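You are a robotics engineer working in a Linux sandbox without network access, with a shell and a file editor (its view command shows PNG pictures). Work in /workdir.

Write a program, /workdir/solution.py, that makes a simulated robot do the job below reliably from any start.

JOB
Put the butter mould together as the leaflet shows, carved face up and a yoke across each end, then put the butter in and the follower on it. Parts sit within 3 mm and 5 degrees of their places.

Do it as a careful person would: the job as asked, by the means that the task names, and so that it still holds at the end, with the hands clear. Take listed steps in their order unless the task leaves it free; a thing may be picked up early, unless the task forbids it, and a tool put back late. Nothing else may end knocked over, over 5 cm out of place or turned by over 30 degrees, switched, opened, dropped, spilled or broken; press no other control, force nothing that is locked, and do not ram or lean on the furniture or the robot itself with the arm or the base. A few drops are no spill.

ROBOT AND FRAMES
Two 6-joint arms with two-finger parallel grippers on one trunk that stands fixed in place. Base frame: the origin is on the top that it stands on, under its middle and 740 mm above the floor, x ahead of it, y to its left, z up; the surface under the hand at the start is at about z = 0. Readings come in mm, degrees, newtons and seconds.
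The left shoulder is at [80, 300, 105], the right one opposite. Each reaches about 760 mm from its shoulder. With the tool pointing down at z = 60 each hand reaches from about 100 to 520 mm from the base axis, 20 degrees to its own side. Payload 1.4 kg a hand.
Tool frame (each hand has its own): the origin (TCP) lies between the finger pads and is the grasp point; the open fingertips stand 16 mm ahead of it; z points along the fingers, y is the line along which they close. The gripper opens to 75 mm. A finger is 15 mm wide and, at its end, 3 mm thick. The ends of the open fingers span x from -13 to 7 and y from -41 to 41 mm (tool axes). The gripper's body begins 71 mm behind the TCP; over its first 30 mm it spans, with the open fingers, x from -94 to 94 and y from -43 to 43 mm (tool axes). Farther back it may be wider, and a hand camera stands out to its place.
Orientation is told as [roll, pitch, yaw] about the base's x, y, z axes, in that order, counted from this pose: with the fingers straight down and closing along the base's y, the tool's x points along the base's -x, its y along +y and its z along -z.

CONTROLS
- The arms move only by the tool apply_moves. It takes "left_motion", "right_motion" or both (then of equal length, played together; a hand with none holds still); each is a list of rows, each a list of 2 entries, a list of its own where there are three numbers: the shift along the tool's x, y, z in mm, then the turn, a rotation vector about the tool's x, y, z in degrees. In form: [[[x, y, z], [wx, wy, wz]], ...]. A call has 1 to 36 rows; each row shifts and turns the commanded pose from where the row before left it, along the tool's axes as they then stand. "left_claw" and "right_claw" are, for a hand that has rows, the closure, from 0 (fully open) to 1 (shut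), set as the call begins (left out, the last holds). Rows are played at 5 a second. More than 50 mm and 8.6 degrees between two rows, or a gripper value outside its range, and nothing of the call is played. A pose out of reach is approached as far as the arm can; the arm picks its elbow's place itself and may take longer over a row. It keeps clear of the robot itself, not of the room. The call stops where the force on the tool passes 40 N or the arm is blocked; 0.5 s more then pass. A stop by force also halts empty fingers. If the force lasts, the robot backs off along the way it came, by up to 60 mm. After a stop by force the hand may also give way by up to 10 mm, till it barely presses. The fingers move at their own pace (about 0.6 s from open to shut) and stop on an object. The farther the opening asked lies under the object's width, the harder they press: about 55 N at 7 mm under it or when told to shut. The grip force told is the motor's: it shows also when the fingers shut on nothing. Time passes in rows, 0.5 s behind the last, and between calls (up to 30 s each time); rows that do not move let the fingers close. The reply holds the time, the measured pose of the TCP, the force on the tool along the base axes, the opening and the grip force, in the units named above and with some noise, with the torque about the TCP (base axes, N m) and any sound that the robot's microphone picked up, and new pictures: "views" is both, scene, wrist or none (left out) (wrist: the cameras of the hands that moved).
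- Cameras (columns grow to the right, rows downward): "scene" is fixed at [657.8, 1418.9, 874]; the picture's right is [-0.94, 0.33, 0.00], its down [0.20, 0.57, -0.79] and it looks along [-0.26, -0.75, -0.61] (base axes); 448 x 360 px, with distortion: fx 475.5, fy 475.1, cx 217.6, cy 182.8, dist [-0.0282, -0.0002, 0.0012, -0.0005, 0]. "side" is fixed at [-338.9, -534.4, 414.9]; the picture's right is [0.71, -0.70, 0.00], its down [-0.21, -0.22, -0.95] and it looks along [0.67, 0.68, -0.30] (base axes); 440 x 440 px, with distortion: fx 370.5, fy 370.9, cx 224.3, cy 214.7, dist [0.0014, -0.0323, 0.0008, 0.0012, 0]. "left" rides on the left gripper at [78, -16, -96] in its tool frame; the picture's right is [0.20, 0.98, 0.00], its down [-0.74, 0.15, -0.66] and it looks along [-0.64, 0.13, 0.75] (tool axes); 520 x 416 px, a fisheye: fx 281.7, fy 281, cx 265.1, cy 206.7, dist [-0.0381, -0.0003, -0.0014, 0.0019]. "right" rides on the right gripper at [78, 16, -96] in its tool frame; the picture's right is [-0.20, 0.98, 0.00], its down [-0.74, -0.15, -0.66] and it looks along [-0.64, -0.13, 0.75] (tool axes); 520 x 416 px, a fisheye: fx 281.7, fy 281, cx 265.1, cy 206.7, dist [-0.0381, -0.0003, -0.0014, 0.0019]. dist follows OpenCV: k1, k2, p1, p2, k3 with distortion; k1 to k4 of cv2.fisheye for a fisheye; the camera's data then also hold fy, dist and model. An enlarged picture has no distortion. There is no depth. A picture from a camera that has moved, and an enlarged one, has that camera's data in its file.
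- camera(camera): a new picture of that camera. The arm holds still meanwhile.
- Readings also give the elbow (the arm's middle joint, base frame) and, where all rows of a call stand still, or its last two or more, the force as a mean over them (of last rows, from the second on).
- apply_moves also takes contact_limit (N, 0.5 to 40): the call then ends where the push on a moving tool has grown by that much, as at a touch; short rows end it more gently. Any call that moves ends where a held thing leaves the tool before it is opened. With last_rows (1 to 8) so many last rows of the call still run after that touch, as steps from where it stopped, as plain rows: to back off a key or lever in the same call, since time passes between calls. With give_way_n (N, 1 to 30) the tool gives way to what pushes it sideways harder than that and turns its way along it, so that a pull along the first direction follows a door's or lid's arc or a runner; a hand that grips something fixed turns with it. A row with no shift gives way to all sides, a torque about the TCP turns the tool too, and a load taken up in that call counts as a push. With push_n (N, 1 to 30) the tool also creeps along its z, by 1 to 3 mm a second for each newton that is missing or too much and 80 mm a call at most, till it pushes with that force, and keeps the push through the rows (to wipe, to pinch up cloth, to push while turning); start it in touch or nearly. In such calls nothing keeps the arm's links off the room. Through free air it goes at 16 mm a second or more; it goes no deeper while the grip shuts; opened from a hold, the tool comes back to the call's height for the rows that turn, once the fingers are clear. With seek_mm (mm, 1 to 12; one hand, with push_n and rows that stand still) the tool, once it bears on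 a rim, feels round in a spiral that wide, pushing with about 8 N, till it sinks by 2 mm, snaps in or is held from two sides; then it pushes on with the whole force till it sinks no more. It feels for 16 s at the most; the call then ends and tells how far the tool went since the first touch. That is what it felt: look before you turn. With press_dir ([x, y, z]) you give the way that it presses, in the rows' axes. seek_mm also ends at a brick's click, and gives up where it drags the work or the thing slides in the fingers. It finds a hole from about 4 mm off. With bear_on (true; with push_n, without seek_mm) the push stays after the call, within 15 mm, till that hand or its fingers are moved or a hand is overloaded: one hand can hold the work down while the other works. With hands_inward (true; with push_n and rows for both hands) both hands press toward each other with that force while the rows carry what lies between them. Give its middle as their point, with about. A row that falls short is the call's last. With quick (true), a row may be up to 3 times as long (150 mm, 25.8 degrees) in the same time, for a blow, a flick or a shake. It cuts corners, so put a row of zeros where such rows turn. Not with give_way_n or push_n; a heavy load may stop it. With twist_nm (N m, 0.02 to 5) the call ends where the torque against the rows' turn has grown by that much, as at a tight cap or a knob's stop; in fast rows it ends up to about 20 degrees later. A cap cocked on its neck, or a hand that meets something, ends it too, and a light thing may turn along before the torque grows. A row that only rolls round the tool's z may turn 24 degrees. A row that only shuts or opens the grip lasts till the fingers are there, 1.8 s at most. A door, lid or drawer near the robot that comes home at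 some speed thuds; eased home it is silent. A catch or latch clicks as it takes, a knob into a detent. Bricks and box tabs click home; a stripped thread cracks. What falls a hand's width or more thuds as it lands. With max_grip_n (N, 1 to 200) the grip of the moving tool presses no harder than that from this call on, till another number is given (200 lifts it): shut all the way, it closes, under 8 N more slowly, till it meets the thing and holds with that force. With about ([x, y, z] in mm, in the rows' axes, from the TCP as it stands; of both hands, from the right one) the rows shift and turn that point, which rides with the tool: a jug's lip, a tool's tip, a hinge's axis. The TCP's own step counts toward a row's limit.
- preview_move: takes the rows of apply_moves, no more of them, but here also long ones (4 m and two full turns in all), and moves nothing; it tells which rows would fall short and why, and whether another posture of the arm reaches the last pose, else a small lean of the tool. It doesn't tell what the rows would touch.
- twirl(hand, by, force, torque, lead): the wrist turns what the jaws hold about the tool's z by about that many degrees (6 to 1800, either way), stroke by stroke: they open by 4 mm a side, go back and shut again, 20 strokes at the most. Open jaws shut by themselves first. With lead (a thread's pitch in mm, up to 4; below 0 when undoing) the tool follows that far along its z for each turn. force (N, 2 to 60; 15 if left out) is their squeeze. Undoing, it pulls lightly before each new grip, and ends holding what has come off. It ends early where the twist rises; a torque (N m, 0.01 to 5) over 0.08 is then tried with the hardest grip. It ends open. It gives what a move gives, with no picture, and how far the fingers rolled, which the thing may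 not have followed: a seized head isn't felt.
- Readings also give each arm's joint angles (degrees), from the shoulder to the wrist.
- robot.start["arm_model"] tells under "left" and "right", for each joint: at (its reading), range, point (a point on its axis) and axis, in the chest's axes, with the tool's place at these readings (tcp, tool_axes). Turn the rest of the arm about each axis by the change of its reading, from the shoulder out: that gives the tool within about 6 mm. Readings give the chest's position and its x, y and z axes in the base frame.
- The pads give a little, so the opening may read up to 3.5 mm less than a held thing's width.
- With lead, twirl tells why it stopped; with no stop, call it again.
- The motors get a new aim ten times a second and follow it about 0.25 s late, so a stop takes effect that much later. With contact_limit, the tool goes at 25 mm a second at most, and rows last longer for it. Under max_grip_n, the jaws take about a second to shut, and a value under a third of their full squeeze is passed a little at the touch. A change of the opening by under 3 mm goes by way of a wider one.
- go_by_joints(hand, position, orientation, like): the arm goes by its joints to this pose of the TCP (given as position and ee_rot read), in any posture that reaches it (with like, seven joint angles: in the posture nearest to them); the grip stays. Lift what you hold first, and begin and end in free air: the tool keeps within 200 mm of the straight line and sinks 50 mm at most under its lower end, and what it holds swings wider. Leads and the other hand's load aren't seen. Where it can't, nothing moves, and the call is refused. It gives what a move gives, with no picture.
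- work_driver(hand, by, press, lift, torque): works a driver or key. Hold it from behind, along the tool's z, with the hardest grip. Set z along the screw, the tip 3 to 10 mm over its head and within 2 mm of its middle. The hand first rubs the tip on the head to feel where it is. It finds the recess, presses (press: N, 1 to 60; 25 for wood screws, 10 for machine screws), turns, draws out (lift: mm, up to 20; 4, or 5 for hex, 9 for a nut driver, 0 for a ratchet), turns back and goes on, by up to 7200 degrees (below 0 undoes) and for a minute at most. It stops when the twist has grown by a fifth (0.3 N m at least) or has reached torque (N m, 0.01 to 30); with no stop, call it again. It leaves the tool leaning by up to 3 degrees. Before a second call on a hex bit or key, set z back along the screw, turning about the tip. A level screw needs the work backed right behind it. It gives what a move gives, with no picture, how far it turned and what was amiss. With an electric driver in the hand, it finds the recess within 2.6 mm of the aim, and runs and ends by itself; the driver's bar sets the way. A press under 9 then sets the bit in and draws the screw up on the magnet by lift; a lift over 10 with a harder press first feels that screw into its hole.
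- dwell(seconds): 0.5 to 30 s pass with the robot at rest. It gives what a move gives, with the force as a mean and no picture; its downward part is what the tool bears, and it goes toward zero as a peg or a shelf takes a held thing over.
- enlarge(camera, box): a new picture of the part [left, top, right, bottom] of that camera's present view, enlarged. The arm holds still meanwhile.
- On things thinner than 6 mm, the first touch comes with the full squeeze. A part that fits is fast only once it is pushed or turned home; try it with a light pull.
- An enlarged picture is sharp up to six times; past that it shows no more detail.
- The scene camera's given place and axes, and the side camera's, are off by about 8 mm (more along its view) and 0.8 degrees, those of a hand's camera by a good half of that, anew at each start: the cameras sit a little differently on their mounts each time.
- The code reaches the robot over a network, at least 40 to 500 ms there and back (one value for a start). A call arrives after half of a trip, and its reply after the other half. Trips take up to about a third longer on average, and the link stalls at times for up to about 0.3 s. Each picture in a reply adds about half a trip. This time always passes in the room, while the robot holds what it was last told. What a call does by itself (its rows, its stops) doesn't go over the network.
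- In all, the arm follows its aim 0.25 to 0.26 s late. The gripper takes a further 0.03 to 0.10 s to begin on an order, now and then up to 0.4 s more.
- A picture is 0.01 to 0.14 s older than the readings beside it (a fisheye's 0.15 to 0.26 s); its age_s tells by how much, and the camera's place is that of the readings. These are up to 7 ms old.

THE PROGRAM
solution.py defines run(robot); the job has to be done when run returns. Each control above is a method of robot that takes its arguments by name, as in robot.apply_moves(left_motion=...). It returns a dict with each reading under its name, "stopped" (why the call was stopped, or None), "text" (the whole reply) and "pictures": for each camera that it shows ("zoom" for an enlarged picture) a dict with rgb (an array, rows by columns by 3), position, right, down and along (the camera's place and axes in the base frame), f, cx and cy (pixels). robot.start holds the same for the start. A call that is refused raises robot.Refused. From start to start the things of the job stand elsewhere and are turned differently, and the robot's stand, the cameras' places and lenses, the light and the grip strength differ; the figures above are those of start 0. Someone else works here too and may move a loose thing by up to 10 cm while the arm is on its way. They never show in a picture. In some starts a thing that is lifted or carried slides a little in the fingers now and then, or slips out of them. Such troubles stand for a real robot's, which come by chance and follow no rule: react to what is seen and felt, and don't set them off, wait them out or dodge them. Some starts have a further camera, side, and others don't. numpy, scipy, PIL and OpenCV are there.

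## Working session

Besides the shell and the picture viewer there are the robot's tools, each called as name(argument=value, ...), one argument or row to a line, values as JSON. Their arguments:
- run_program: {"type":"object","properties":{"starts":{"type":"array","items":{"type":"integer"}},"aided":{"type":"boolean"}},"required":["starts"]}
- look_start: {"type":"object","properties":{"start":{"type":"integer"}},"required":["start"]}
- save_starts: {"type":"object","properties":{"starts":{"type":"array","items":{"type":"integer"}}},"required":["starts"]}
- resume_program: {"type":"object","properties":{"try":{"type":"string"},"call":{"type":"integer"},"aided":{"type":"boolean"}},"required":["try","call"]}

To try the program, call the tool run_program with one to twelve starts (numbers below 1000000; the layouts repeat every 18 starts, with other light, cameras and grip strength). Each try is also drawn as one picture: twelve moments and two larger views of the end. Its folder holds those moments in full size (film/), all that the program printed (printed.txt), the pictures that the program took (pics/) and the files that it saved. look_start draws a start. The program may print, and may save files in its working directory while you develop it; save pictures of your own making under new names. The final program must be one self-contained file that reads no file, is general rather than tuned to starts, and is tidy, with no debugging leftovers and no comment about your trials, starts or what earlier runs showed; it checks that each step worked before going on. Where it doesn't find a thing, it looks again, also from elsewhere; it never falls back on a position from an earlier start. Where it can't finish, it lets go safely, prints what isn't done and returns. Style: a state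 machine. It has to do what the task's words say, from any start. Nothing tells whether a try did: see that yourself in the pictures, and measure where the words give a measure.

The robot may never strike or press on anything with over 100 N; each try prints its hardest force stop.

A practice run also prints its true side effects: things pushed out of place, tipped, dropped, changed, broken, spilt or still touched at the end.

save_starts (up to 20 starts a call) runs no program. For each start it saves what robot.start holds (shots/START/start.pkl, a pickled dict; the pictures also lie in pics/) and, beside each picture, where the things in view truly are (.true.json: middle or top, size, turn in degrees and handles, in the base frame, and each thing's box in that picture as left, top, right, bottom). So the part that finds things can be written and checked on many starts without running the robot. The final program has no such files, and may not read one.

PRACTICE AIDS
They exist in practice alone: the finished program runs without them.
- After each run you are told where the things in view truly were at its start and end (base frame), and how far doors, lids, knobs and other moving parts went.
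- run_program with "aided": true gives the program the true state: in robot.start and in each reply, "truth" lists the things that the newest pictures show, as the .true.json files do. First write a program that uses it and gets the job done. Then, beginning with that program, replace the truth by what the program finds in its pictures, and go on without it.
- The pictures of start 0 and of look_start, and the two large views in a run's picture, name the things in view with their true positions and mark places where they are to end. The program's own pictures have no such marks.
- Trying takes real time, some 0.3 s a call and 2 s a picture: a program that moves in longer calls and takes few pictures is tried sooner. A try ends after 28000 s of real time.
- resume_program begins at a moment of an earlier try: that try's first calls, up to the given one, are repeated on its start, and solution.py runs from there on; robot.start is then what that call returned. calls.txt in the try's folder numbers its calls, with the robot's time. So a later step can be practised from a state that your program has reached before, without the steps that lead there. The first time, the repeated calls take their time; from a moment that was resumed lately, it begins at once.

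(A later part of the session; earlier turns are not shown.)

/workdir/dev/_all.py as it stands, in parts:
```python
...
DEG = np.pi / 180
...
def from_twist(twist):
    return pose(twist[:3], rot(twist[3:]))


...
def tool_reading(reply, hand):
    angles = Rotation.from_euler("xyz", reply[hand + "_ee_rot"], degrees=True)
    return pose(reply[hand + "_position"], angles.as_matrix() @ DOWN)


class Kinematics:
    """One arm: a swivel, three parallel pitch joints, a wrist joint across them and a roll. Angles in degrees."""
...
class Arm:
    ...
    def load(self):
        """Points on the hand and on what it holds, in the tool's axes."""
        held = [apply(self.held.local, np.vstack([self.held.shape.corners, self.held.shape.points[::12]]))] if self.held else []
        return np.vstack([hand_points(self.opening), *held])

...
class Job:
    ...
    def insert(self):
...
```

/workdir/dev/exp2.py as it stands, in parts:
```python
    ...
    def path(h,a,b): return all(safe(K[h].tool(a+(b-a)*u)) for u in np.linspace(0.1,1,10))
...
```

```bash
cd /workdir; cat src/j_job.py
```

```text
# ---------------------------------------------------------------- setting a part into its seat

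BITE = 3.5      # how far below the rim the leading corner is led, so that the part bears lightly on the rim


class Fitting:
    """Brings a held part into its seat. A corner goes in first and feels for the walls, and then the part is righted."""

    def __init__(self, scene, plan):
        self.scene, self.plan, self.arm, self.kind = scene, plan, plan.arm, plan.part.kind
        outward = np.sign(plan.goal[:2, 3] @ plan.goal[:2, :2])
        corners = itertools.product(*([way * lead.outward] if lead.outward else [1, -1] for way, lead in zip(outward, self.kind.leads)))
        self.corner = max(corners, key=lambda corner: self.arm.solve(self.waiting(corner))[1])

    def seat(self):
        return self.scene.base.pose() @ self.plan.goal

    def aim(self, height, shifts=(0, 0), tilts=(0, 0), corner=None):
        """The tool's pose with the leading corner so high above its seat and so far beyond its walls."""
        corner = corner or self.corner
        part = self.seat() @ pose((*np.multiply(corner, shifts), height))
        for axis, way, lead, tilt in zip((X, Y), corner, self.kind.leads, tilts):
            edge = pose(way * lead.half * axis + lead.level * Z)
            part = part @ edge @ turn(np.cross(Z, axis), way * tilt) @ inverse(edge)
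        return part @ inverse(self.plan.part.local)

    def waiting(self, corner=None):
        along, across = self.kind.leads
        return self.aim(along.rim + HOVER, (-along.back, -across.back), (along.tilt, across.tilt), corner)

    def height(self):
        return (inverse(self.seat()) @ self.plan.part.pose())[2, 3]

    def lower(self, height):
        """Goes straight down, and gives up where the part is held up."""
        for level in np.linspace(self.height(), height, 2 + int(abs(self.height() - height) / 10))[1:]:
            self.arm.glide([self.aim(level)], 3)
            if self.height() > max(level + 3.5, 2.2):
                raise Setback(f"the {self.kind.name} did not go in")

    def run(self):
        along, across = self.kind.leads
        first, second = along.rim - BITE, across.rim - BITE
        tilted, rolled = (along.tilt, across.tilt), (0, across.tilt)
        self.arm.glide([self.aim(first, (-along.back, -across.back), tilted)], 3)
        self.arm.glide([self.aim(first, (along.push, -across.back), tilted), self.aim(first, (along.push, -across.back), rolled)], 1.5)
        push = along.push / 2 if first == second else 0
        self.arm.glide([self.aim(second, (push, -across.back), rolled)], 3)
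        self.arm.glide([self.aim(second, (push, across.push), rolled)], 1.5)
        self.arm.glide([self.aim(second, (push, across.push)), self.aim(second - 2, (push / 2, across.push / 2))], 2.5)
        self.lower(self.kind.drop or -2.5)


# ---------------------------------------------------------------- the job

PATIENCE = 14   # setbacks in a row after which the job is given up


class State(Enum):
    SEARCH, CHOOSE, CALIBRATE, APPROACH, GRIP, CARRY, INSERT, SET_DOWN, RELEASE, INSPECT, RECOVER, FINISH, DONE = range(13)


class Job:
    """Each state is a method that does one step, checks it and names the next state."""

    def __init__(self, robot):
        self.robot, self.scene = robot, Scene(robot)
        self.planner = Planner(self.scene)
        self.lookout = Lookout(self.scene, self.planner)
        self.arm, self.plan, self.origin = self.scene.arms[0], None, None
        self.looks = 0          # in the present search
        self.attempts = 0       # with the present grip
        self.setbacks = 0       # since a part last went into its place
        for arm in self.scene.arms:
            self.scene.study(arm)

    def run(self):
        state = State.SEARCH
        for _ in range(600):
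            try:
                state = getattr(self, state.name.lower())()
            except (Setback, self.robot.Refused) as trouble:
                print(f"{state.name.lower()}: {trouble}")
                self.setbacks += 1
                state = State.DONE if state is State.FINISH else State.RECOVER if self.setbacks < PATIENCE + 4 else State.FINISH
            if state is State.DONE:
                return
        self.finish()

    # ------------------------------------------------------------ helpers

    def go(self, arm, joints, **options):
        way = self.planner.way(arm, joints, arm.load())
        if way is None:
            raise Setback(f"there is no clear way for the {arm.hand} arm")
        arm.travel(way, **options)

    def park(self, arm):
        rest = hub(np.array([55 * np.sign(arm.kinematics.foot[1]) * arm.kinematics.signs[0], 0, 0, 0, 0, 0]))
        if np.abs(arm.joints - rest).max() > 5:
            self.go(arm, rest)

    def use(self, arm):
        self.arm = arm
        for other in self.scene.arms:
            if other is not arm:
                self.park(other)

    def look_around(self, arms):
        view = self.lookout.next_view(arms, self.arm)
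        if view:
            self.use(view[0])
            self.arm.travel(view[1], opening=None if self.arm.held else NARROW, look=True)
            self.scene.study(self.arm)

    def waiting_parts(self):
        """The parts of the kind that the leaflet has next."""
        for kind in LEAFLET_ORDER:
            parts = [thing for thing in self.scene.things if thing.kind is kind and thing.seat is None]
            if parts:
                return parts
        return []

    def missing(self, thing):
        """Notes that a thing, or what it stands in, is not where it was."""
        gone = next(link for link in thing.lineage() if isinstance(link, Thing))
        gone.lost, self.looks = True, 0
        self.lookout.suspect(gone.pose()[:3, 3])
        return State.SEARCH

    def check_hold(self):
        """Looks how the part sits in the hand, and gives all that was seen."""
        arm, part = self.arm, self.arm.held
        seen = self.scene.study(arm)
        if not arm.clasps(part) or part not in seen:
            self.scene.belief.loosen(part, SLID)
            raise Setback(f"the {part.kind.name} is not in the hand as it should be")
        return seen

    # ------------------------------------------------------------ states

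    def search(self):
        lost = [thing for thing in self.scene.things if thing.lost]
        needed = any(not thing.kind.rack or self.scene.riders(thing) for thing in lost)
        if lost and self.looks < (24 if needed else 3):
            self.looks += 1
            self.look_around([self.arm] if self.arm.held and self.looks < 6 else self.scene.arms)
            return State.SEARCH
        return State.CARRY if self.plan and self.plan.arm.held else State.CHOOSE

    def choose(self):
        self.plan, self.attempts, parts = None, 0, self.waiting_parts()
        if not parts or self.setbacks >= PATIENCE:
            return State.FINISH
        name, parts = parts[0].kind.name, [part for part in parts if self.scene.known(part)]
        if not parts or self.scene.base.lost:
            self.looks, self.setbacks = 0, self.setbacks + PATIENCE // 3
            self.lookout.begin()
            raise Setback(f"the {'base' if parts else name} has not been found")
        self.plan = self.planner.choose(parts)
        if self.plan is None:
            self.lookout.suspect(parts[0].pose()[:3, 3])
            self.look_around(self.scene.arms)
            raise Setback(f"there is no way to take the {name} to its place")
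        return State.CALIBRATE

    def calibrate(self):
        """An arm whose camera has seen little is not known well enough to grip. It takes a look at the base first."""
        arm = self.plan.arm
        self.lookout.suspect(self.scene.base.pose()[:3, 3])
        for _ in range(3):
            if arm.landmarks < 2:
                self.look_around([arm])
        return State.APPROACH

    def approach(self):
        arm, part, scene = self.plan.arm, self.plan.part, self.scene
        self.use(arm)
        before = part.pose()
        above = self.planner.aloft(arm, arm.solve(before @ self.plan.grip)[0], hand_points(WIDEST))
        self.go(arm, above, opening=open_for(part.kind), look=True)
        scene.study(arm)
        for thing in (part, scene.base):
            if not scene.known(thing):
                return self.missing(thing)
        if np.linalg.norm(part.pose()[:3, 3] - before[:3, 3]) > 20:
            return State.CHOOSE
        self.plan = self.planner.best(part, part.pose(), [(self.plan.seat, self.plan.goal)], [arm])
        return State.GRIP if self.plan else State.CHOOSE

    def grip(self):
        arm, part, scene, kind = self.arm, self.plan.part, self.scene, self.plan.part.kind
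        lift = part.shape.high[2] + 8 - apply(self.plan.grip, finger_points(kind.width))[:, 2].min()
        before = part.pose()
        arm.travel([arm.solve(raised(before @ self.plan.grip, lift))[0]], 25, look=True)
        if part.parent:
            scene.belief.loosen(part, spread([2, 0, 0], [1, 0, 0]))
        if part not in scene.study(arm, part):
            return self.missing(part)
        if np.linalg.norm(part.pose()[:3, 3] - before[:3, 3]) > 10:
            return State.CHOOSE
        taking = part.pose() @ self.plan.grip
        arm.glide([raised(taking, lift - 3), taking], 7)
        arm.grip(0, kind.squeeze)
        if not arm.clasps(part):
            raise Setback(f"the fingers did not close on the {kind.name}")
        self.origin = part.parent, part.local
        if part.parent:
            scene.belief.loosen(part.parent, NUDGED)
        scene.attach(part, arm.tool, GRIPPED)
        arm.held = part
        arm.glide([raised(arm.tool.pose(), 24)], 7)
        return State.CARRY

    def carry(self):
        arm, part, scene = self.plan.arm, self.plan.part, self.scene
        self.use(arm)
        if self.plan.seat is None or self.attempts > 4 or self.setbacks >= PATIENCE or scene.base.lost:
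            return State.SET_DOWN
        plan = (self.planner.best(part, None, [(self.plan.seat, self.plan.goal)], [arm])
                or self.planner.best(part, None, self.planner.seats_for(part.kind), [arm]))
        if plan is None:
            return State.SET_DOWN
        self.plan, before = plan, Fitting(scene, plan).waiting()
        self.go(arm, self.planner.aloft(arm, arm.solve(before)[0], arm.load()), look=True)
        if scene.base not in self.check_hold():
            return self.missing(scene.base)
        if np.linalg.norm(Fitting(scene, plan).waiting()[:3, 3] - before[:3, 3]) > 30:
            return State.CARRY
        return State.INSERT

    def insert(self):
        arm, scene = self.arm, self.scene
        fitting = Fitting(scene, self.plan)
        arm.travel([arm.solve(raised(fitting.waiting(), 4))[0]], 25, look=True)
        if scene.base not in self.check_hold():
            raise Setback("the base is not where it was")
        arm.settle(fitting.waiting())
        try:
            fitting.run()
        finally:
            scene.belief.loosen(scene.base, NUDGED)
            scene.belief.loosen(self.plan.part, SLID / 25)
        return State.RELEASE

    def set_down(self):
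        arm, part = self.arm, self.plan.part
        if self.plan.seat is not None or self.attempts:
            self.planner.failures.append(self.plan)
            plan = self.planner.to_table(arm)
            if plan is None:
                raise Setback(f"there is no free spot for the {part.kind.name}")
            self.plan = plan
        self.go(arm, arm.solve(raised(self.plan.goal, 20) @ inverse(part.local))[0], look=True)
        self.scene.study(arm)
        arm.glide([raised(self.plan.goal, -2) @ inverse(part.local)], 4)
        return State.RELEASE

    def release(self):
        arm, part, scene = self.arm, self.plan.part, self.scene
        tips = apply(arm.tool.pose(), finger_points(arm.opening))[:, 2].min()
        top = apply(part.pose(), part.shape.corners)[:, 2].max()
        arm.glide([arm.tool.pose()])
        arm.held = None
        if self.plan.seat is None:
            scene.attach(part, None, spread([2, 2, 1], [0.5, 0.5, 2]))
        else:
            scene.belief.place(part, scene.base, self.plan.goal, spread(1, 1))
        arm.grip(part.kind.width + (5 if part.kind is YOKE else 14))
        arm.glide([raised(arm.tool.pose(), top - tips + 8)], 7)
        return State.CHOOSE if self.plan.seat is None else State.INSPECT

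    def inspect(self):
        arm, part, scene = self.arm, self.plan.part, self.scene
        arm.travel([self.planner.aloft(arm, arm.solve(raised(arm.tool.pose(), 15))[0], arm.load())], opening=WIDEST, look=True)
        seen = scene.study(arm, part)
        error = to_twist(inverse(self.plan.goal) @ part.local)
        if part not in seen or np.linalg.norm(error[:3]) > 3 or np.linalg.norm(error[3:]) > 5 * DEG:
            print(f"the {part.kind.name} does not sit in its place")
        part.seat, self.setbacks = self.plan.seat, 0
        return State.SEARCH

    def recover(self):
        arm = self.arm
        self.attempts += 1
        if arm.held and arm.clasps(arm.held):
            low = apply(arm.held.pose(), arm.held.shape.corners)[:, 2].min()
            if self.plan.seat is not None and np.linalg.norm((self.scene.base.pose() @ self.plan.goal - arm.held.pose())[:2, 3]) < 25:
                arm.glide([raised(arm.tool.pose(), max(self.plan.goal[2, 3] + arm.held.kind.leads[0].rim + HOVER - low, 0))], 7)
            return State.CARRY
        if arm.held:
            part, arm.held = arm.held, None
            self.scene.attach(part, None, ASTRAY)
            return self.missing(part)
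        if self.plan:
            self.planner.failures.append(self.plan)
        arm.grip(min(arm.opening + 20, WIDEST))
        arm.travel([self.planner.aloft(arm, arm.joints, arm.load())], 15)
        return State.SEARCH

    def finish(self):
        left = [thing.kind.name for thing in self.scene.things if thing.kind.seats and thing.seat is None]
        print("Not in place: " + ", ".join(left) if left else "The mould is together, with the butter and the follower in it.")
        for arm in self.scene.arms:
            self.park(arm)
        return State.DONE


def run(robot):
    Job(robot).run()
```

```bash
cd /workdir; cat dev/build.py dev/watch.py dev/trace.py dev/lib.py dev/mock2.py dev/show.py dev/ins.py dev/replay.py
```

```text
import glob,sys
def source(dev=None):
    s=''.join(open(f).read() for f in sorted(glob.glob('/workdir/src/*.py')))
    if dev:
        s=s.replace('\ndef run(robot):','\ndef _run(robot):')+open('/workdir/dev/watch.py').read()+open(f'/workdir/dev/{dev}').read()
    return s
if __name__=='__main__':
    s=source(sys.argv[1] if len(sys.argv)>1 else None); compile(s,'solution','exec'); open('/workdir/solution.py','w').write(s); print(len(s.splitlines()),'lines')

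# ---- development only: watchdog and call log
def _guard(robot, body, limit):
    import threading, ctypes, pickle, time, traceback
    tid = threading.get_ident()
    def fire():
        ctypes.pythonapi.PyThreadState_SetAsyncExc(ctypes.c_ulong(tid), ctypes.py_object(KeyboardInterrupt))
    timers = [threading.Timer(limit + 5 * k, fire) for k in range(4)]
    for t in timers:
        t.daemon = True
        t.start()
    log = [('start', {}, robot.start)]
    class Spy:
        start = robot.start
        Refused = robot.Refused
        def __getattr__(self, name):
            def f(**k):
                r = getattr(robot, name)(**k)
                log.append((name, k, r))
                return r
            return f
    t0 = time.time(); c0 = time.process_time()
    try:
        body(Spy())
    except KeyboardInterrupt:
        print('WATCHDOG'); traceback.print_exc()
    finally:
        for t in timers:
            t.cancel()
        pickle.dump(log, open('log.pkl', 'wb'))
        print('real %.0f s cpu %.0f s calls %d pics %d' % (time.time() - t0, time.process_time() - c0, len(log), sum(len(l[2].get('pictures') or {}) for l in log)))

import os as _os
np.set_printoptions(precision=1,suppress=True,linewidth=200)
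_LOG=open('trace.txt','w'); _ST={'calls':0,'t':0,'pic':0}
def _say(*a): print('[%d %.0fs]'%(_ST['calls'],_ST['t']),*a,file=_LOG,flush=True)
def _tw(T): return to_twist(T)/[1,1,1,DEG,DEG,DEG]
def _wrap(cls,name,after):
    f=getattr(cls,name)
    def g(self,*a,**k):
        r=f(self,*a,**k); after(self,r,*a,**k); return r
    setattr(cls,name,g)
for _s in State:
    if _s is not State.DONE:
        def _mk(n):
            f=getattr(Job,n)
            def g(self):
                _say('==',n.upper(),self.plan.part.kind.name if self.plan and n not in('choose','search') else '')
                try: r=f(self)
                except Exception as e: _say('!!',type(e).__name__,str(e)[:300]); raise
                if n=='choose' and self.plan: p=self.plan; _say('plan',p.part.kind.name,p.arm.hand,'x %.0f lean %.0f seat %s cost %.1f'%(apply(p.grip,[0,0,PAD])[0],180-tilt_of(p.grip),p.seat,p.cost),p.part.pose()[:3,3])
                if n=='inspect': _say('sits',self.plan.part.kind.name,_tw(inverse(self.plan.goal)@self.plan.part.local))
                return r
            setattr(Job,n,g)
        _mk(_s.name.lower())
_fits=[]
_wrap(Picture,'fit',lambda s,r,sh,e,*a,**k:_fits.append((r,e)))
_tr=Scene.track; _DUMP=[]
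_wrap(Belief,'surprise',lambda s,r,*a:_ST.setdefault('s',r))
def _track(self,pic,arm,thing):
    _fits.clear(); _ST.pop('s',0); r=_tr(self,pic,arm,thing); su=_ST.get('s',0)
    if r is False or su>3.5 or thing.parent or (r and thing is self.base and arm.held):
        _say('  track',thing.kind.name,r,'s%.1f'%su,*['q%.2f %s'%(f.quality,_tw(inverse(e)@f.pose)) for f,e in _fits if f])
    return r
Scene.track=_track
_wrap(Scene,'study',lambda self,r,arm,*a:_DUMP.append((_ST['calls'],arm.hand,'',0,[(t.kind.name,inverse(arm.camera.pose())@t.pose()) for t in self.things if self.known(t)])))
_wrap(Scene,'detect',lambda s,r,p,a,t,o,*x,**k:r and _say('  found',t.kind.name,t.pose()[:3,3],'%.0f tilt %.0f'%(yaw_of(t.pose()),tilt_of(t.pose()))))
_fi=Fitting.__init__
def _finit(self,*a): _fi(self,*a); _ST['fit']=self
Fitting.__init__=_finit
def _moved(tag):
    def f(self,r,T,*a,**k):
        T=T[-1] if isinstance(T,list) else T; F=_ST.get('fit'); e=self.tool.pose()@inverse(T)
        if self.held and F and F.plan.part is self.held and np.linalg.norm((F.seat()-self.held.pose())[:2,3])<20:
            want=inverse(F.seat())@T@self.held.local; got=inverse(F.seat())@self.held.pose()
            L=F.kind.leads; c=np.array([F.corner[0]*L[0].half,F.corner[1]*L[1].half,L[1].level]); sg=np.array([*F.corner,1]); sr=np.array([-F.corner[1],F.corner[0],1])
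            _say('  ',tag,'want',(apply(want,c)-c)*sg,'got',(apply(got,c)-c)*sg,_tw(got)[3:]*sr,'F',np.array(_ST['r'][self.hand+'_contact_force'])@F.seat()[:3,:3]*sg)
        else: _say('  ',tag,'err',self.tool.pose()[:3,3]-T[:3,3],_tw(e)[3:],'w %.1f'%self.opening)
    return f
_wrap(Arm,'glide',_moved('glide')); _wrap(Arm,'settle',_moved('settle'))
_wrap(Arm,'grip',lambda s,r,*a,**k:_say('   grip',a,'w %.1f'%s.opening,'N',_ST['r'][s.hand+'_grip_force']))
def _body(robot):
    class Count:
        start=robot.start; Refused=robot.Refused
        def __getattr__(s,n):
            def f(**k):
                r=getattr(robot,n)(**k); _ST['calls']+=1
                if 't' in r: _ST['t']=r['t']; _ST['r']=r
                if r.get('stopped'): _say('  STOPPED',r['stopped'])
                for key in r:
                    if 'sound' in key or 'heard' in key: _say('  SOUND',r[key])
                return r
            return f
    try: _run(Count())
    finally:
        import pickle; pickle.dump(_DUMP,open('dump.pkl','wb'))
def run(robot):
    _guard(robot,_body,3600)
import os
for v in('OMP_NUM_THREADS','OPENBLAS_NUM_THREADS'): os.environ[v]='1'
import sys,pickle,time,glob,json
sys.path.insert(0,'/workdir/dev')
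import build
open('/workdir/dev/_all.py','w').write(build.source())
from _all import *
cv2.setNumThreads(1)
np.set_printoptions(precision=2,suppress=True,linewidth=190)
def tile(ims,out,cols=2):
    h=max(i.shape[0] for i in ims); w=max(i.shape[1] for i in ims); rows=-(-len(ims)//cols)
    W=np.zeros((rows*h,cols*w,3),np.uint8)
    for k,i in enumerate(ims): W[k//cols*h:k//cols*h+i.shape[0],k%cols*w:k%cols*w+i.shape[1]]=i
    cv2.imwrite(out,W[...,::-1])
def overlay(pic,rgb,items,scale=1.5,gain=1.3):
    im=cv2.resize(np.clip(rgb*gain,0,255).astype(np.uint8),None,fx=scale,fy=scale,interpolation=cv2.INTER_CUBIC)
    for k,(sh,T) in enumerate(items):
        for p in pic._creases_in_view(sh,T,[x for j,x in enumerate(items) if j!=k],3000)[0]:
            x,y=((p+0.5)*scale-0.5).round().astype(int); im[y,x]=(0,255,0)
    return im
def tw(T): return to_twist(T)/[1,1,1,DEG,DEG,DEG]
def truth(s):
    th={}
    for f in glob.glob(f'/workdir/shots/{s%18}/pics/*.true.json'):
        for t in json.load(open(f))['things']: th[(t['name'],tuple(t['centre']))]=t
    return list(th.values())
NAMES={'mould base':(BASE,0),'carved print block':(PRINT,0),'dark yoke':(YOKE,90),'block of cold butter':(BUTTER,0),'follower with a knob':(FOLLOWER,0),'side board holder':(SIDE_HOLDER,0),'end board holder':(END_HOLDER,90)}
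def true_poses(s):
    return [(NAMES[t['name']][0],flat(*t['centre'][:2],max(0,t['centre'][2]-18) if 'butter' in t['name'] else 0,t['yaw']+NAMES[t['name']][1])) for t in truth(s) if t['name'] in NAMES]
class Stub:
    Refused=RuntimeError
    def __init__(s,st): s.start=st
def true_scene(s):
    S=Scene(Stub(pickle.load(open(f'/workdir/shots/{s%18}/start.pkl','rb')))); left=true_poses(s)
    for t in S.things:
        if t.parent is None:
            k=next(i for i,(kk,G) in enumerate(left) if kk is t.kind); S.belief.place(t,None,left.pop(k)[1],spread(.5,.3)); t.lost=False
    S.table.limit=np.full(len(Tabletop.YS),645.)
    S.table.votes[:]=1
    for t in truth(s):
        if t['name']=='leaflet':
            T=flat(*t['centre'][:2],0,t['yaw']); P=apply(T,[(u,-t['size'][1]/2,0) for u in(-t['size'][0]/2,t['size'][0]/2)]); P=P[np.argsort(P[:,1])]
            m=(Tabletop.YS>P[0,1]-30)&(Tabletop.YS<P[1,1]+30); S.table.limit[m]=np.interp(Tabletop.YS[m],P[:,1],P[:,0])-8
    return S
ASKED=[0]
_real=np.vstack([surface_points(Shape.of(box((-94,9),(-25,25),(-101,-68)),box((-70,-15),(-40,40),(-240,-68))),12),surface_points(CAMERA_CASE,18)])
def fake_oracle(arm,T):
    ASKED[0]+=1; P=apply(T,np.vstack([_real,finger_points(75)]))
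    return gap_to_post(arm.kinematics.foot+5*Z,56,P)>0 and gap_to_post(np.array([20,0,30]),55,P)>0 and gap_to_post(np.array([0,0,500]),30,P)>0
"""kinematic mock with faked vision: checks the logic only"""
from lib import *
import build,os
os.chdir('/tmp'); M={}; exec(compile(build.source('trace.py'),'solution','exec'),M)
def go(s):
    st=pickle.load(open(f'/workdir/shots/{s}/start.pkl','rb')); TS=true_scene(s); job=[]
    def study(self,arm,*focus):
        job[:]=[self]; self.n=getattr(self,'n',0)+1; self.table.limit=TS.table.limit; self.table.votes[:]=1
        if self.n>3:
            for t,u in zip(self.things,TS.things):
                if t.lost and t.local is None: self.belief.place(t,None,u.local,spread(1,1)); t.lost=False
        arm.landmarks+=1; return self.things
    M['Scene'].study=study; M['Scene'].track=lambda *a,**k:True; M['Arm'].picture=lambda s:None; M['Arm'].may_stand_at=fake_oracle
    class R:
        Refused=RuntimeError; start=st; cmd={h:tool_reading(st,h) for h in HANDS}; w={h:75 for h in HANDS}; t=0; K={h:Kinematics(st,h) for h in HANDS}; pics=0; low=99
        def __getattr__(s,n):
            def f(**k):
                r=dict(st,stopped=None,text='every row is in reach',pictures={})
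                for i,h in enumerate(HANDS):
                    if n=='apply_moves' and h+'_motion' in k:
                        assert 0<len(k[h+'_motion'])<=36; R.t+=len(k[h+'_motion'])/5+.8; R.pics+=k['views']=='wrist'
                        arm=job[0].arms[i]
                        if h+'_claw' in k:
                            s.w[h]=75*(1-k[h+'_claw'])
                            if s.w[h]==0: s.w[h]=min((t for t in job[0].things if t.kind.width),key=lambda t:np.linalg.norm(apply(t.pose(),(0,0,t.kind.holds[0][1]))-s.cmd[h][:3,3])).kind.width-1
                        for a,b in k[h+'_motion']:
                            assert np.linalg.norm(a)<50 and np.linalg.norm(b)<8.6,(a,b)
                            s.cmd[h]=s.cmd[h]@from_twist(np.r_[a,np.array(b)*DEG]); room=s.K[h].solve(s.cmd[h])[1]
                            if room<0: print('  room',room.round(1),M['_ST']['calls'])
                            g=gap_to(job[0].solids(without=[t for t in job[0].things if job[0].known(t) and np.linalg.norm(t.pose()[:2,3]-s.cmd[h][:2,3])<55 and t.kind.width]),apply(s.cmd[h],hand_points(s.w[h])))
                            if g<-1.5: P=apply(s.cmd[h],hand_points(s.w[h])); print('  gap',round(g,1),M['_ST']['calls'],[(t.kind.name,hand_points(s.w[h])[t.shape.distance(apply(inverse(t.pose()),P)).argmin()]) for t in job[0].things if gap_to([(t.shape,t.pose())],P)==g])
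                    T=s.cmd[h]; r[h+'_position']=T[:3,3]; r[h+'_ee_rot']=Rotation.from_matrix(T[:3,:3]@DOWN).as_euler('xyz',degrees=True); r[h+'_grip_width']=s.w[h]; r['t']=R.t
                return r
            return f
    M['_ST']['calls']=0; M['run'](R()); print(s,'sim time %.0f'%R.t,'pics',R.pics)
for s in sys.argv[1:]: go(int(s))
"""show.py run call[,call...] [overlay] [x0 y0 x1 y1]: pictures of a traced run with the believed things drawn in"""
from lib import *
KINDS={k.name:k for k in (BASE,PRINT,SIDE,END,YOKE,BUTTER,FOLLOWER,SIDE_HOLDER,END_HOLDER)}
def load(run):
    d=glob.glob(f'/workdir/runs/{run}*')[-1]
    return pickle.load(open(d+'/log.pkl','rb')),pickle.load(open(d+'/dump.pkl','rb'))
def shot(log,c):
    p=log[c][2]['pictures']; h='left' if 'left' in p else 'right'; return h,p[h]
def draw(log,dump,c,over=True,scale=1.5):
    h,s=shot(log,c); L=Lens(log[0][2]['pictures'][h]); pic=Picture(s['rgb'],L,L.clear_view([]))
    e=[x for x in dump if x[0]==c]
    return overlay(pic,s['rgb'],[(KINDS[n].shape,T) for n,T in e[-1][4]] if e and over else [],scale)
if __name__=='__main__':
    log,dump=load(sys.argv[1]); mode=sys.argv[3] if len(sys.argv)>3 else '1'; b=list(map(int,sys.argv[4:8])) or [0,0,520,416]
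    sc=min(780/(b[2]-b[0]),624/(b[3]-b[1])); ims=[]
    for c in map(int,sys.argv[2].split(',')):
        for m in mode: ims.append(draw(log,dump,c,m=='1',sc)[int(b[1]*sc):int(b[3]*sc),int(b[0]*sc):int(b[2]*sc)])
    tile(ims,'/tmp/show.png',min(2,len(ims)))
"""ins.py kind runs...: one line for each insertion attempt: the corner's place after each step"""
import sys,re,glob
kind=sys.argv[1]
for pat in sys.argv[2:]:
  for d in sorted(glob.glob(f'/workdir/runs/{pat}')):
    T=open(d+'/trace.txt').read()
    for m in re.finditer(r'\[(\d+) \d+s\] == INSERT '+kind+r'[^\n]*\n(.*?)(?===)',T,re.S):
        b=m[2]; f=lambda s:','.join('%.1f'%float(x) for x in s.split())
        st=re.findall(r'got \[(.*?)\] \[(.*?)\] F \[(.*?)\]',b); pl=re.findall(r'plan '+kind+r'[a-z ]* (l|r)\w+ x (\S+) lean (\S+)',T[:m.start()])[-1]
        print(d[-3:],m[1],' '.join(pl),'FAIL' if '!!' in b else 'ok  ',' | '.join(f(g)+' F'+','.join('%.0f'%float(x) for x in F.split()) for g,r,F in st[1:6]+st[6:][-1:]),'yaw',st[-1][1].split()[2] if st else '')
"""replay.py [-v] runs...: perception only, driven by a traced run's log"""
from show import *
from multiprocessing import Pool
V='-v' in sys.argv; HUES='-h' in sys.argv
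np.set_printoptions(precision=1,suppress=True,linewidth=190)
def go(run):
    d=glob.glob(f'/workdir/runs/{run}')[-1]; log=pickle.load(open(d+'/log.pkl','rb')); s=int(run.split('start')[1]); out=[]; hues=[]; dump=[]
    states=[(int(a),b) for a,b in re.findall(r'\[(\d+) \d+s\] == (\w+)',open(d+'/trace.txt').read())]
    S=Scene(Stub(log[0][2])); fits=[]; f0=Picture.fit; t0=Scene.track; sp0=Belief.surprise; c=0; info={}; stats=[]
    def fit(self,sh,e,*a,**k): r=f0(self,sh,e,*a,**k); fits.append((r,e)); return r
    def sur(self,*a): info['s']=sp0(self,*a); return info['s']
    def track(self,pic,arm,t):
        fits.clear(); info['s']=0; r=t0(self,pic,arm,t); F=[(f,e) for f,e in fits if f]
        if r and HUES: hues.append((t.kind.name,*pic.colour(self.bulk(t),inverse(arm.camera.pose())@t.pose(),self.solids(arm.camera.pose(),[t,*self.riders(t)]))))
        if r: stats.append(info['s'])
        if F and (r is False or info['s']>3.5 or V and (t is arm.held or t.parent or t is S.base)):
            out.append('  %d %s %s%s %s s%.1f '%(c,arm.hand[0],t.kind.name,'(held)'*(t is arm.held),r,info['s'])+' '.join('q%.2f %s'%(f.quality,tw(inverse(e)@f.pose)) for f,e in F))
        return r
    Picture.fit=fit; Scene.track=track; Belief.surprise=sur
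    for a in S.arms: S.study(a)
    last=None; T0=time.process_time(); n=0
    for c,(name,k,r) in enumerate(log):
        if name!='apply_moves': continue
        arm=S.arms['right_motion' in k]; state=[b for a,b in states if a<c][-1]; arm.note(r); claw=k.get(arm.hand+'_claw')
        near=lambda: min((t for t in S.things if t.kind.width and S.known(t)),key=lambda t:np.linalg.norm(apply(t.pose(),(0,0,t.kind.holds[0][1]))-apply(arm.tool.pose(),(0,0,PAD))))
        if claw==1 and state=='GRIP':
            p=near()
            if abs(arm.opening-p.kind.width+1.5)<3.5:
                if p.parent: S.belief.loosen(p.parent,NUDGED)
                S.attach(p,arm.tool,GRIPPED); arm.held=p
        elif claw is not None and claw<1 and arm.held:
            p=last=arm.held; arm.held=None
            g=min((g for gs in p.kind.seats for g in gs),key=lambda g:np.linalg.norm(tw(inverse(S.base.pose()@g)@p.pose())))
            if state!='RELEASE': break
            if np.linalg.norm((S.base.pose()@g-p.pose())[:2,3])<20: S.belief.loosen(S.base,NUDGED); S.belief.place(p,S.base,g,spread(1,1))
            else: S.attach(p,None,spread([2,2,1],[.5,.5,2]))
        if arm.shot is not None:
            foc=[near()] if state=='GRIP' else [last] if state=='INSPECT' else []
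            S.study(arm,*foc); n+=1
            dump.append((c,arm.hand,'',0,[(t.kind.name,inverse(arm.camera.pose())@t.pose()) for t in S.things if S.known(t)]))
            if state=='INSPECT' and V: out.append('  %d sits %s %s'%(c,last.kind.name,tw(inverse(g)@last.local)))
            if V and state in('SEARCH','APPROACH'): out.append('  %d %s doubt %s'%(c,arm.hand,np.sqrt(np.diag(S.belief.expect(arm.tool,S.belief.ground)[1]))/[1,1,1,DEG,DEG,DEG]))
    pickle.dump(dump,open(f'/tmp/dump_{run}.pkl','wb'))
    err=[(t.kind.name[:6],min(((t.pose()-G)[:3,3] for kk,G in true_poses(s) if kk is t.kind),key=np.linalg.norm)) for t in S.things if t.parent is None and not t.lost]
    out.append('%s cpu/pic %.1f surprise med %.1f lost %s err '%(run,(time.process_time()-T0)/n,np.median(stats),[t.kind.name for t in S.things if t.lost])+' '.join('%s %.1f'%(a,np.linalg.norm(b)) for a,b in err))
    return '\n'.join(out),hues
if __name__=='__main__':
    R=Pool(6,maxtasksperchild=1).map(go,[a for a in sys.argv[1:] if a[0]!='-'],1); H=sum((h for _,h in R),[])
    for o,_ in R: print(o)
    for k in sorted({h[0] for h in H}): print(k,np.percentile([h[1:] for h in H if h[0]==k],[0,5,50,95,100],axis=0).T.round(2).tolist())
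```

```bash
cd /workdir; ls runs/011_start109 runs/011_start109/film; cat runs/011_start109/printed.txt | head -30; sed -n 1,200p runs/011_start109/calls.txt | cut -c1-140 | head -60
```

```text
runs/011_start109:
calls.txt
dump.pkl
film
film.png
log.pkl
pics
printed.txt
solution.py
trace.txt

runs/011_start109/film:
00_0s.png
01_33s.png
02_62s.png
03_98s.png
04_128s.png
05_164s.png
06_199s.png
07_254s.png
08_319s.png
09_401s.png
10_503s.png
11_613s.png
carry: the left arm was stopped: stopped in row 7 (left hand): the held thing left the tool; the commanded pose is now the measured one
choose: the print block has not been found
carry: the print block is not in the hand as it should be
carry: the print block is not in the hand as it should be
carry: the print block is not in the hand as it should be
carry: the print block is not in the hand as it should be
carry: the print block is not in the hand as it should be
carry: the print block is not in the hand as it should be
carry: the print block is not in the hand as it should be
carry: the print block is not in the hand as it should be
Not in place: side board, side board, end board, end board, print block, follower, butter, yoke, yoke
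real 736 s cpu 106 s calls 156 pics 118
1 11.0 s apply_moves
2 17.0 s apply_moves
3 21.8 s apply_moves
4 27.8 s apply_moves
5 32.8 s apply_moves
6 36.8 s apply_moves
7 39.1 s apply_moves
8 40.9 s apply_moves
9 42.2 s apply_moves
10 43.6 s apply_moves
11 45.6 s apply_moves
12 49.2 s apply_moves
13 53.8 s apply_moves
14 58.1 s apply_moves
15 62.0 s apply_moves
16 64.2 s apply_moves
17 69.9 s apply_moves
18 74.8 s apply_moves
19 81.7 s apply_moves
20 85.9 s apply_moves
21 91.1 s apply_moves
22 95.1 s apply_moves
23 98.4 s apply_moves
24 104.5 s apply_moves
25 108.5 s apply_moves
26 112.7 s apply_moves
27 118.2 s apply_moves
28 120.5 s apply_moves
29 123.5 s apply_moves
30 127.6 s apply_moves
31 131.9 s apply_moves
32 135.3 s apply_moves
33 138.7 s apply_moves
34 142.2 s apply_moves
35 146.6 s apply_moves
36 151.2 s apply_moves
37 155.9 s apply_moves
38 161.4 s apply_moves
39 164.2 s apply_moves
40 169.5 s apply_moves
41 173.0 s apply_moves
42 180.5 s apply_moves
43 183.7 s apply_moves
44 187.4 s apply_moves
45 192.9 s apply_moves
46 198.8 s apply_moves
47 202.4 s apply_moves
48 204.2 s apply_moves
49 205.0 s apply_moves
50 207.8 s apply_moves
51 213.3 s apply_moves
52 217.4 s apply_moves
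53 221.7 s apply_moves
54 227.1 s apply_moves
55 231.5 s apply_moves
56 237.3 s apply_moves
57 240.2 s apply_moves
58 244.1 s apply_moves
59 247.5 s apply_moves
60 254.0 s apply_moves
```

```bash
cd /workdir; grep -l "left the tool" runs/*/trace.txt; for d in $(grep -l "left the tool" runs/*/trace.txt); do echo "--- $d"; grep -B12 -A6 "STOPPED.*left the tool" $d | cut -c1-170; done
```

```text
runs/011_start106/trace.txt
runs/011_start109/trace.txt
runs/011_start110/trace.txt
runs/011_start111/trace.txt
--- runs/011_start106/trace.txt
[4 25s]   found end board holder [203.1 -84.8   0. ] 9 tilt 0
[4 25s]   found yoke [440.   -4.5  -0. ] 79 tilt 0
[4 25s] == SEARCH 
[4 25s] == CHOOSE 
[7 25s] plan print block left x -20 lean 0 seat 0 cost 1.2 [148.3  82.2  -0. ]
[7 25s] == CALIBRATE print block
[7 25s] == APPROACH print block
[10 35s] == GRIP print block
[12 40s]    glide err [-0.9  1.1 -0.9] [0.3 0.2 0.1] w 74.5
[13 41s]    grip (0, 200) w 47.5 N 58.6
[14 42s]    glide err [ 1.  -1.2  0. ] [-0.3 -0.1 -0.2] w 47.5
[14 42s] == CARRY print block
[15 46s]   STOPPED stopped in row 11 (left hand): the held thing left the tool; the commanded pose is now the measured one
[15 46s]   SOUND thud
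[15 46s] !! Setback the left arm was stopped: stopped in row 11 (left hand): the held thing left the tool; the commanded pose is now the measured one
[15 46s] == RECOVER print block
[15 46s] == SEARCH 
[16 50s] == SEARCH 
[17 54s] == SEARCH 
--- runs/011_start109/trace.txt
[4 28s] == SEARCH 
[5 33s]   found print block [250.9 471.8  -0. ] -164 tilt 0
[5 33s] == SEARCH 
[5 33s] == CHOOSE 
[5 33s] plan print block left x 0 lean 0 seat 0 cost 0.7 [250.9 471.8  -0. ]
[5 33s] == CALIBRATE print block
[5 33s] == APPROACH print block
[6 37s] == GRIP print block
[8 41s]    glide err [-0.9 -1.1 -0.2] [-0.2  0.4 -0.3] w 75.2
[9 42s]    grip (0, 200) w 47.6 N 58.8
[10 44s]    glide err [ 1.2  0.8 -0.5] [ 0.3 -0.3  0.1] w 47.6
[10 44s] == CARRY print block
[11 46s]   STOPPED stopped in row 7 (left hand): the held thing left the tool; the commanded pose is now the measured one
[11 46s] !! Setback the left arm was stopped: stopped in row 7 (left hand): the held thing left the tool; the commanded pose is now the measured one
[11 46s] == RECOVER print block
[11 46s] == SEARCH 
[12 49s]   found print block [247.7 562.3  -0. ] 38 tilt 0
[12 49s] == SEARCH 
[12 49s] == CHOOSE 
--- runs/011_start110/trace.txt
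[278 621s]   track butter True s2.0 q0.82 [ 0.2  1.  -2.3  0.3 -0.8  1. ]
[278 621s] sits butter [-0.2  0.7 -1.3 -0.  -0.1  0.7]
[278 621s] == SEARCH 
[278 621s] == CHOOSE 
[278 621s] plan follower left x 0 lean 7 seat 0 cost 0.4 [394.  500.5   0.2]
[278 621s] == CALIBRATE follower
[278 621s] == APPROACH follower
[280 630s] == GRIP follower
[282 634s]    glide err [-1.   0.1 -1.4] [-0.2  0.5 -0.1] w 54.0
[283 636s]    grip (0, 200) w 28.4 N 52.2
[284 638s]    glide err [ 2.   0.3 -0.3] [ 0.1 -0.1  0. ] w 28.4
[284 638s] == CARRY follower
[285 640s]   STOPPED stopped in row 7 (left hand): the held thing left the tool; the commanded pose is now the measured one
[285 640s] !! Setback the left arm was stopped: stopped in row 7 (left hand): the held thing left the tool; the commanded pose is now the measured one
[285 640s] == RECOVER follower
[285 640s] == SEARCH 
[286 644s]   found follower [410.9 516.8   0. ] -156 tilt 0
[286 644s] == SEARCH 
[286 644s] == CHOOSE 
--- runs/011_start111/trace.txt
[139 354s]   track yoke True s0.7 q0.87 [ 0.1  0.2 -0.2 -0.1 -0.9 -0. ]
[139 354s] sits yoke [-0.1  0.2 -0.2 -0.1 -0.4 -0.1]
[139 354s] == SEARCH 
[139 354s] == CHOOSE 
[139 354s] plan butter left x 0 lean 28 seat 0 cost 2.9 [399.8 -54.4   0.5]
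[139 354s] == CALIBRATE butter
[139 354s] == APPROACH butter
[140 361s] == GRIP butter
[142 366s]    glide err [-1.   0.4  1.9] [0.2 0.2 0.1] w 75.0
[143 369s]    grip (0, 14) w 46.9 N 11.1
[144 371s]    glide err [-0.3  1.   0.7] [ 0.  -0.1  0. ] w 46.9
[144 371s] == CARRY butter
[145 374s]   STOPPED stopped in row 11 (left hand): the held thing left the tool; the commanded pose is now the measured one
[145 374s]   SOUND thud
[145 374s] !! Setback the left arm was stopped: stopped in row 11 (left hand): the held thing left the tool; the commanded pose is now the measured one
[145 374s] == RECOVER butter
[145 374s] == SEARCH 
[146 378s]   found butter [447.9  -3.8  -1.6] -76 tilt 3
[146 378s] == SEARCH 
```

View /workdir/runs/011_start109/film.png

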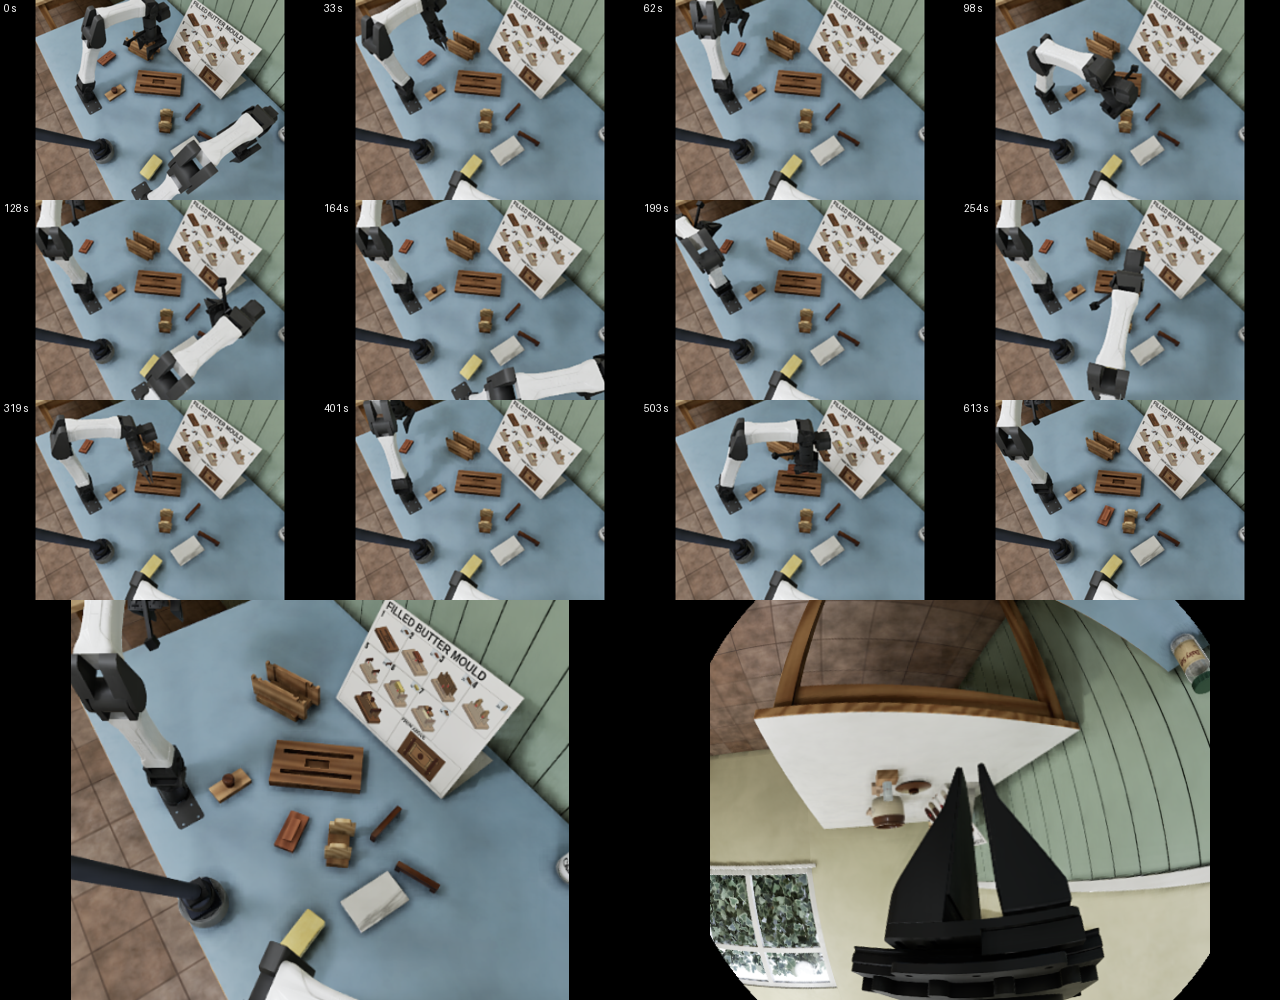

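```bash
cd /workdir/dev; cat > /tmp/t.py <<'E'
import sys; sys.path.insert(0,'/workdir/dev')
from lib import *
for run,c in (('011_start106',15),('011_start109',11),('011_start110',285),('011_start111',145)):
    log=pickle.load(open(f'/workdir/runs/{run}/log.pkl','rb'))
    n,k,r=log[c]; T=tool_reading(log[c-1][2],'left'); P=[]
    for a,b in k['left_motion']: T=T@from_twist(np.r_[a,np.array(b)*DEG]); P.append(T[:3,3].round().tolist())
    print(run,len(P),P[:12:2],'stop at',r['left_position'],r['left_grip_width'])
st=log[0][2]; K=Kinematics(st,'left'); print(K.limits.T,K.reach,K.foot,K.upper,K.fore,K.neck,K.shoulder)
for s in range(0,18,3):
    st=pickle.load(open(f'/workdir/shots/{s}/start.pkl','rb')); print(s,Kinematics(st,'left').foot,Kinematics(st,'right').foot,list(st['pictures']))
E
timeout 100 python3 /tmp/t.py
```

```text
011_start106 11 [[153.0, 90.0, 76.0], [152.0, 93.0, 135.0], [209.0, 69.0, 140.0], [276.0, 60.0, 139.0], [312.0, 62.0, 136.0], [312.0, 62.0, 136.0]] stop at [309.1, 63.8, 139.8] 0.0
011_start109 17 [[251.0, 473.0, 78.0], [249.0, 470.0, 137.0], [298.0, 440.0, 140.0], [342.0, 397.0, 143.0], [377.0, 341.0, 144.0], [399.0, 276.0, 143.0]] stop at [301.6, 438.2, 142.0] 0.0
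011_start110 20 [[400.0, 506.0, 95.0], [398.0, 504.0, 153.0], [428.0, 434.0, 153.0], [443.0, 361.0, 153.0], [445.0, 287.0, 154.0], [432.0, 215.0, 154.0]] stop at [425.2, 440.1, 155.8] 0.0
011_start111 29 [[397.0, -53.0, 99.0], [394.0, -52.0, 160.0], [433.0, 18.0, 170.0], [458.0, 92.0, 178.0], [467.0, 166.0, 184.0], [463.0, 236.0, 188.0]] stop at [462.5, 160.1, 184.4] 31.5
[[-148.  -88.    2.  -88.    2. -118.]
 [ 173.  118.  175.   88.  178.  118.]] [ 43.94  -0.07 166.31] [ 60.  299.8 104.8] 264.0674535038349 252.20325136682908 74.0782733433375 19.963300000000018
0 [ 60.1 299.9 105.1] [  60.1 -300.1  105.1] ['scene', 'right', 'left', 'side']
3 [ 59.9 300.1 105.1] [  59.9 -299.9  105.1] ['scene', 'right', 'left', 'side']
6 [ 60.1 300.  105. ] [  60.1 -300.   105. ] ['scene', 'right', 'left', 'side']
9 [ 60.1 300.1 105. ] [  60.1 -299.9  105. ] ['scene', 'right', 'left', 'side']
12 [ 60.  300.1 105. ] [  60.  -299.9  105. ] ['scene', 'right', 'left', 'side']
15 [ 59.9 300.1 104.8] [  59.9 -299.9  104.8] ['scene', 'right', 'left', 'side']
```

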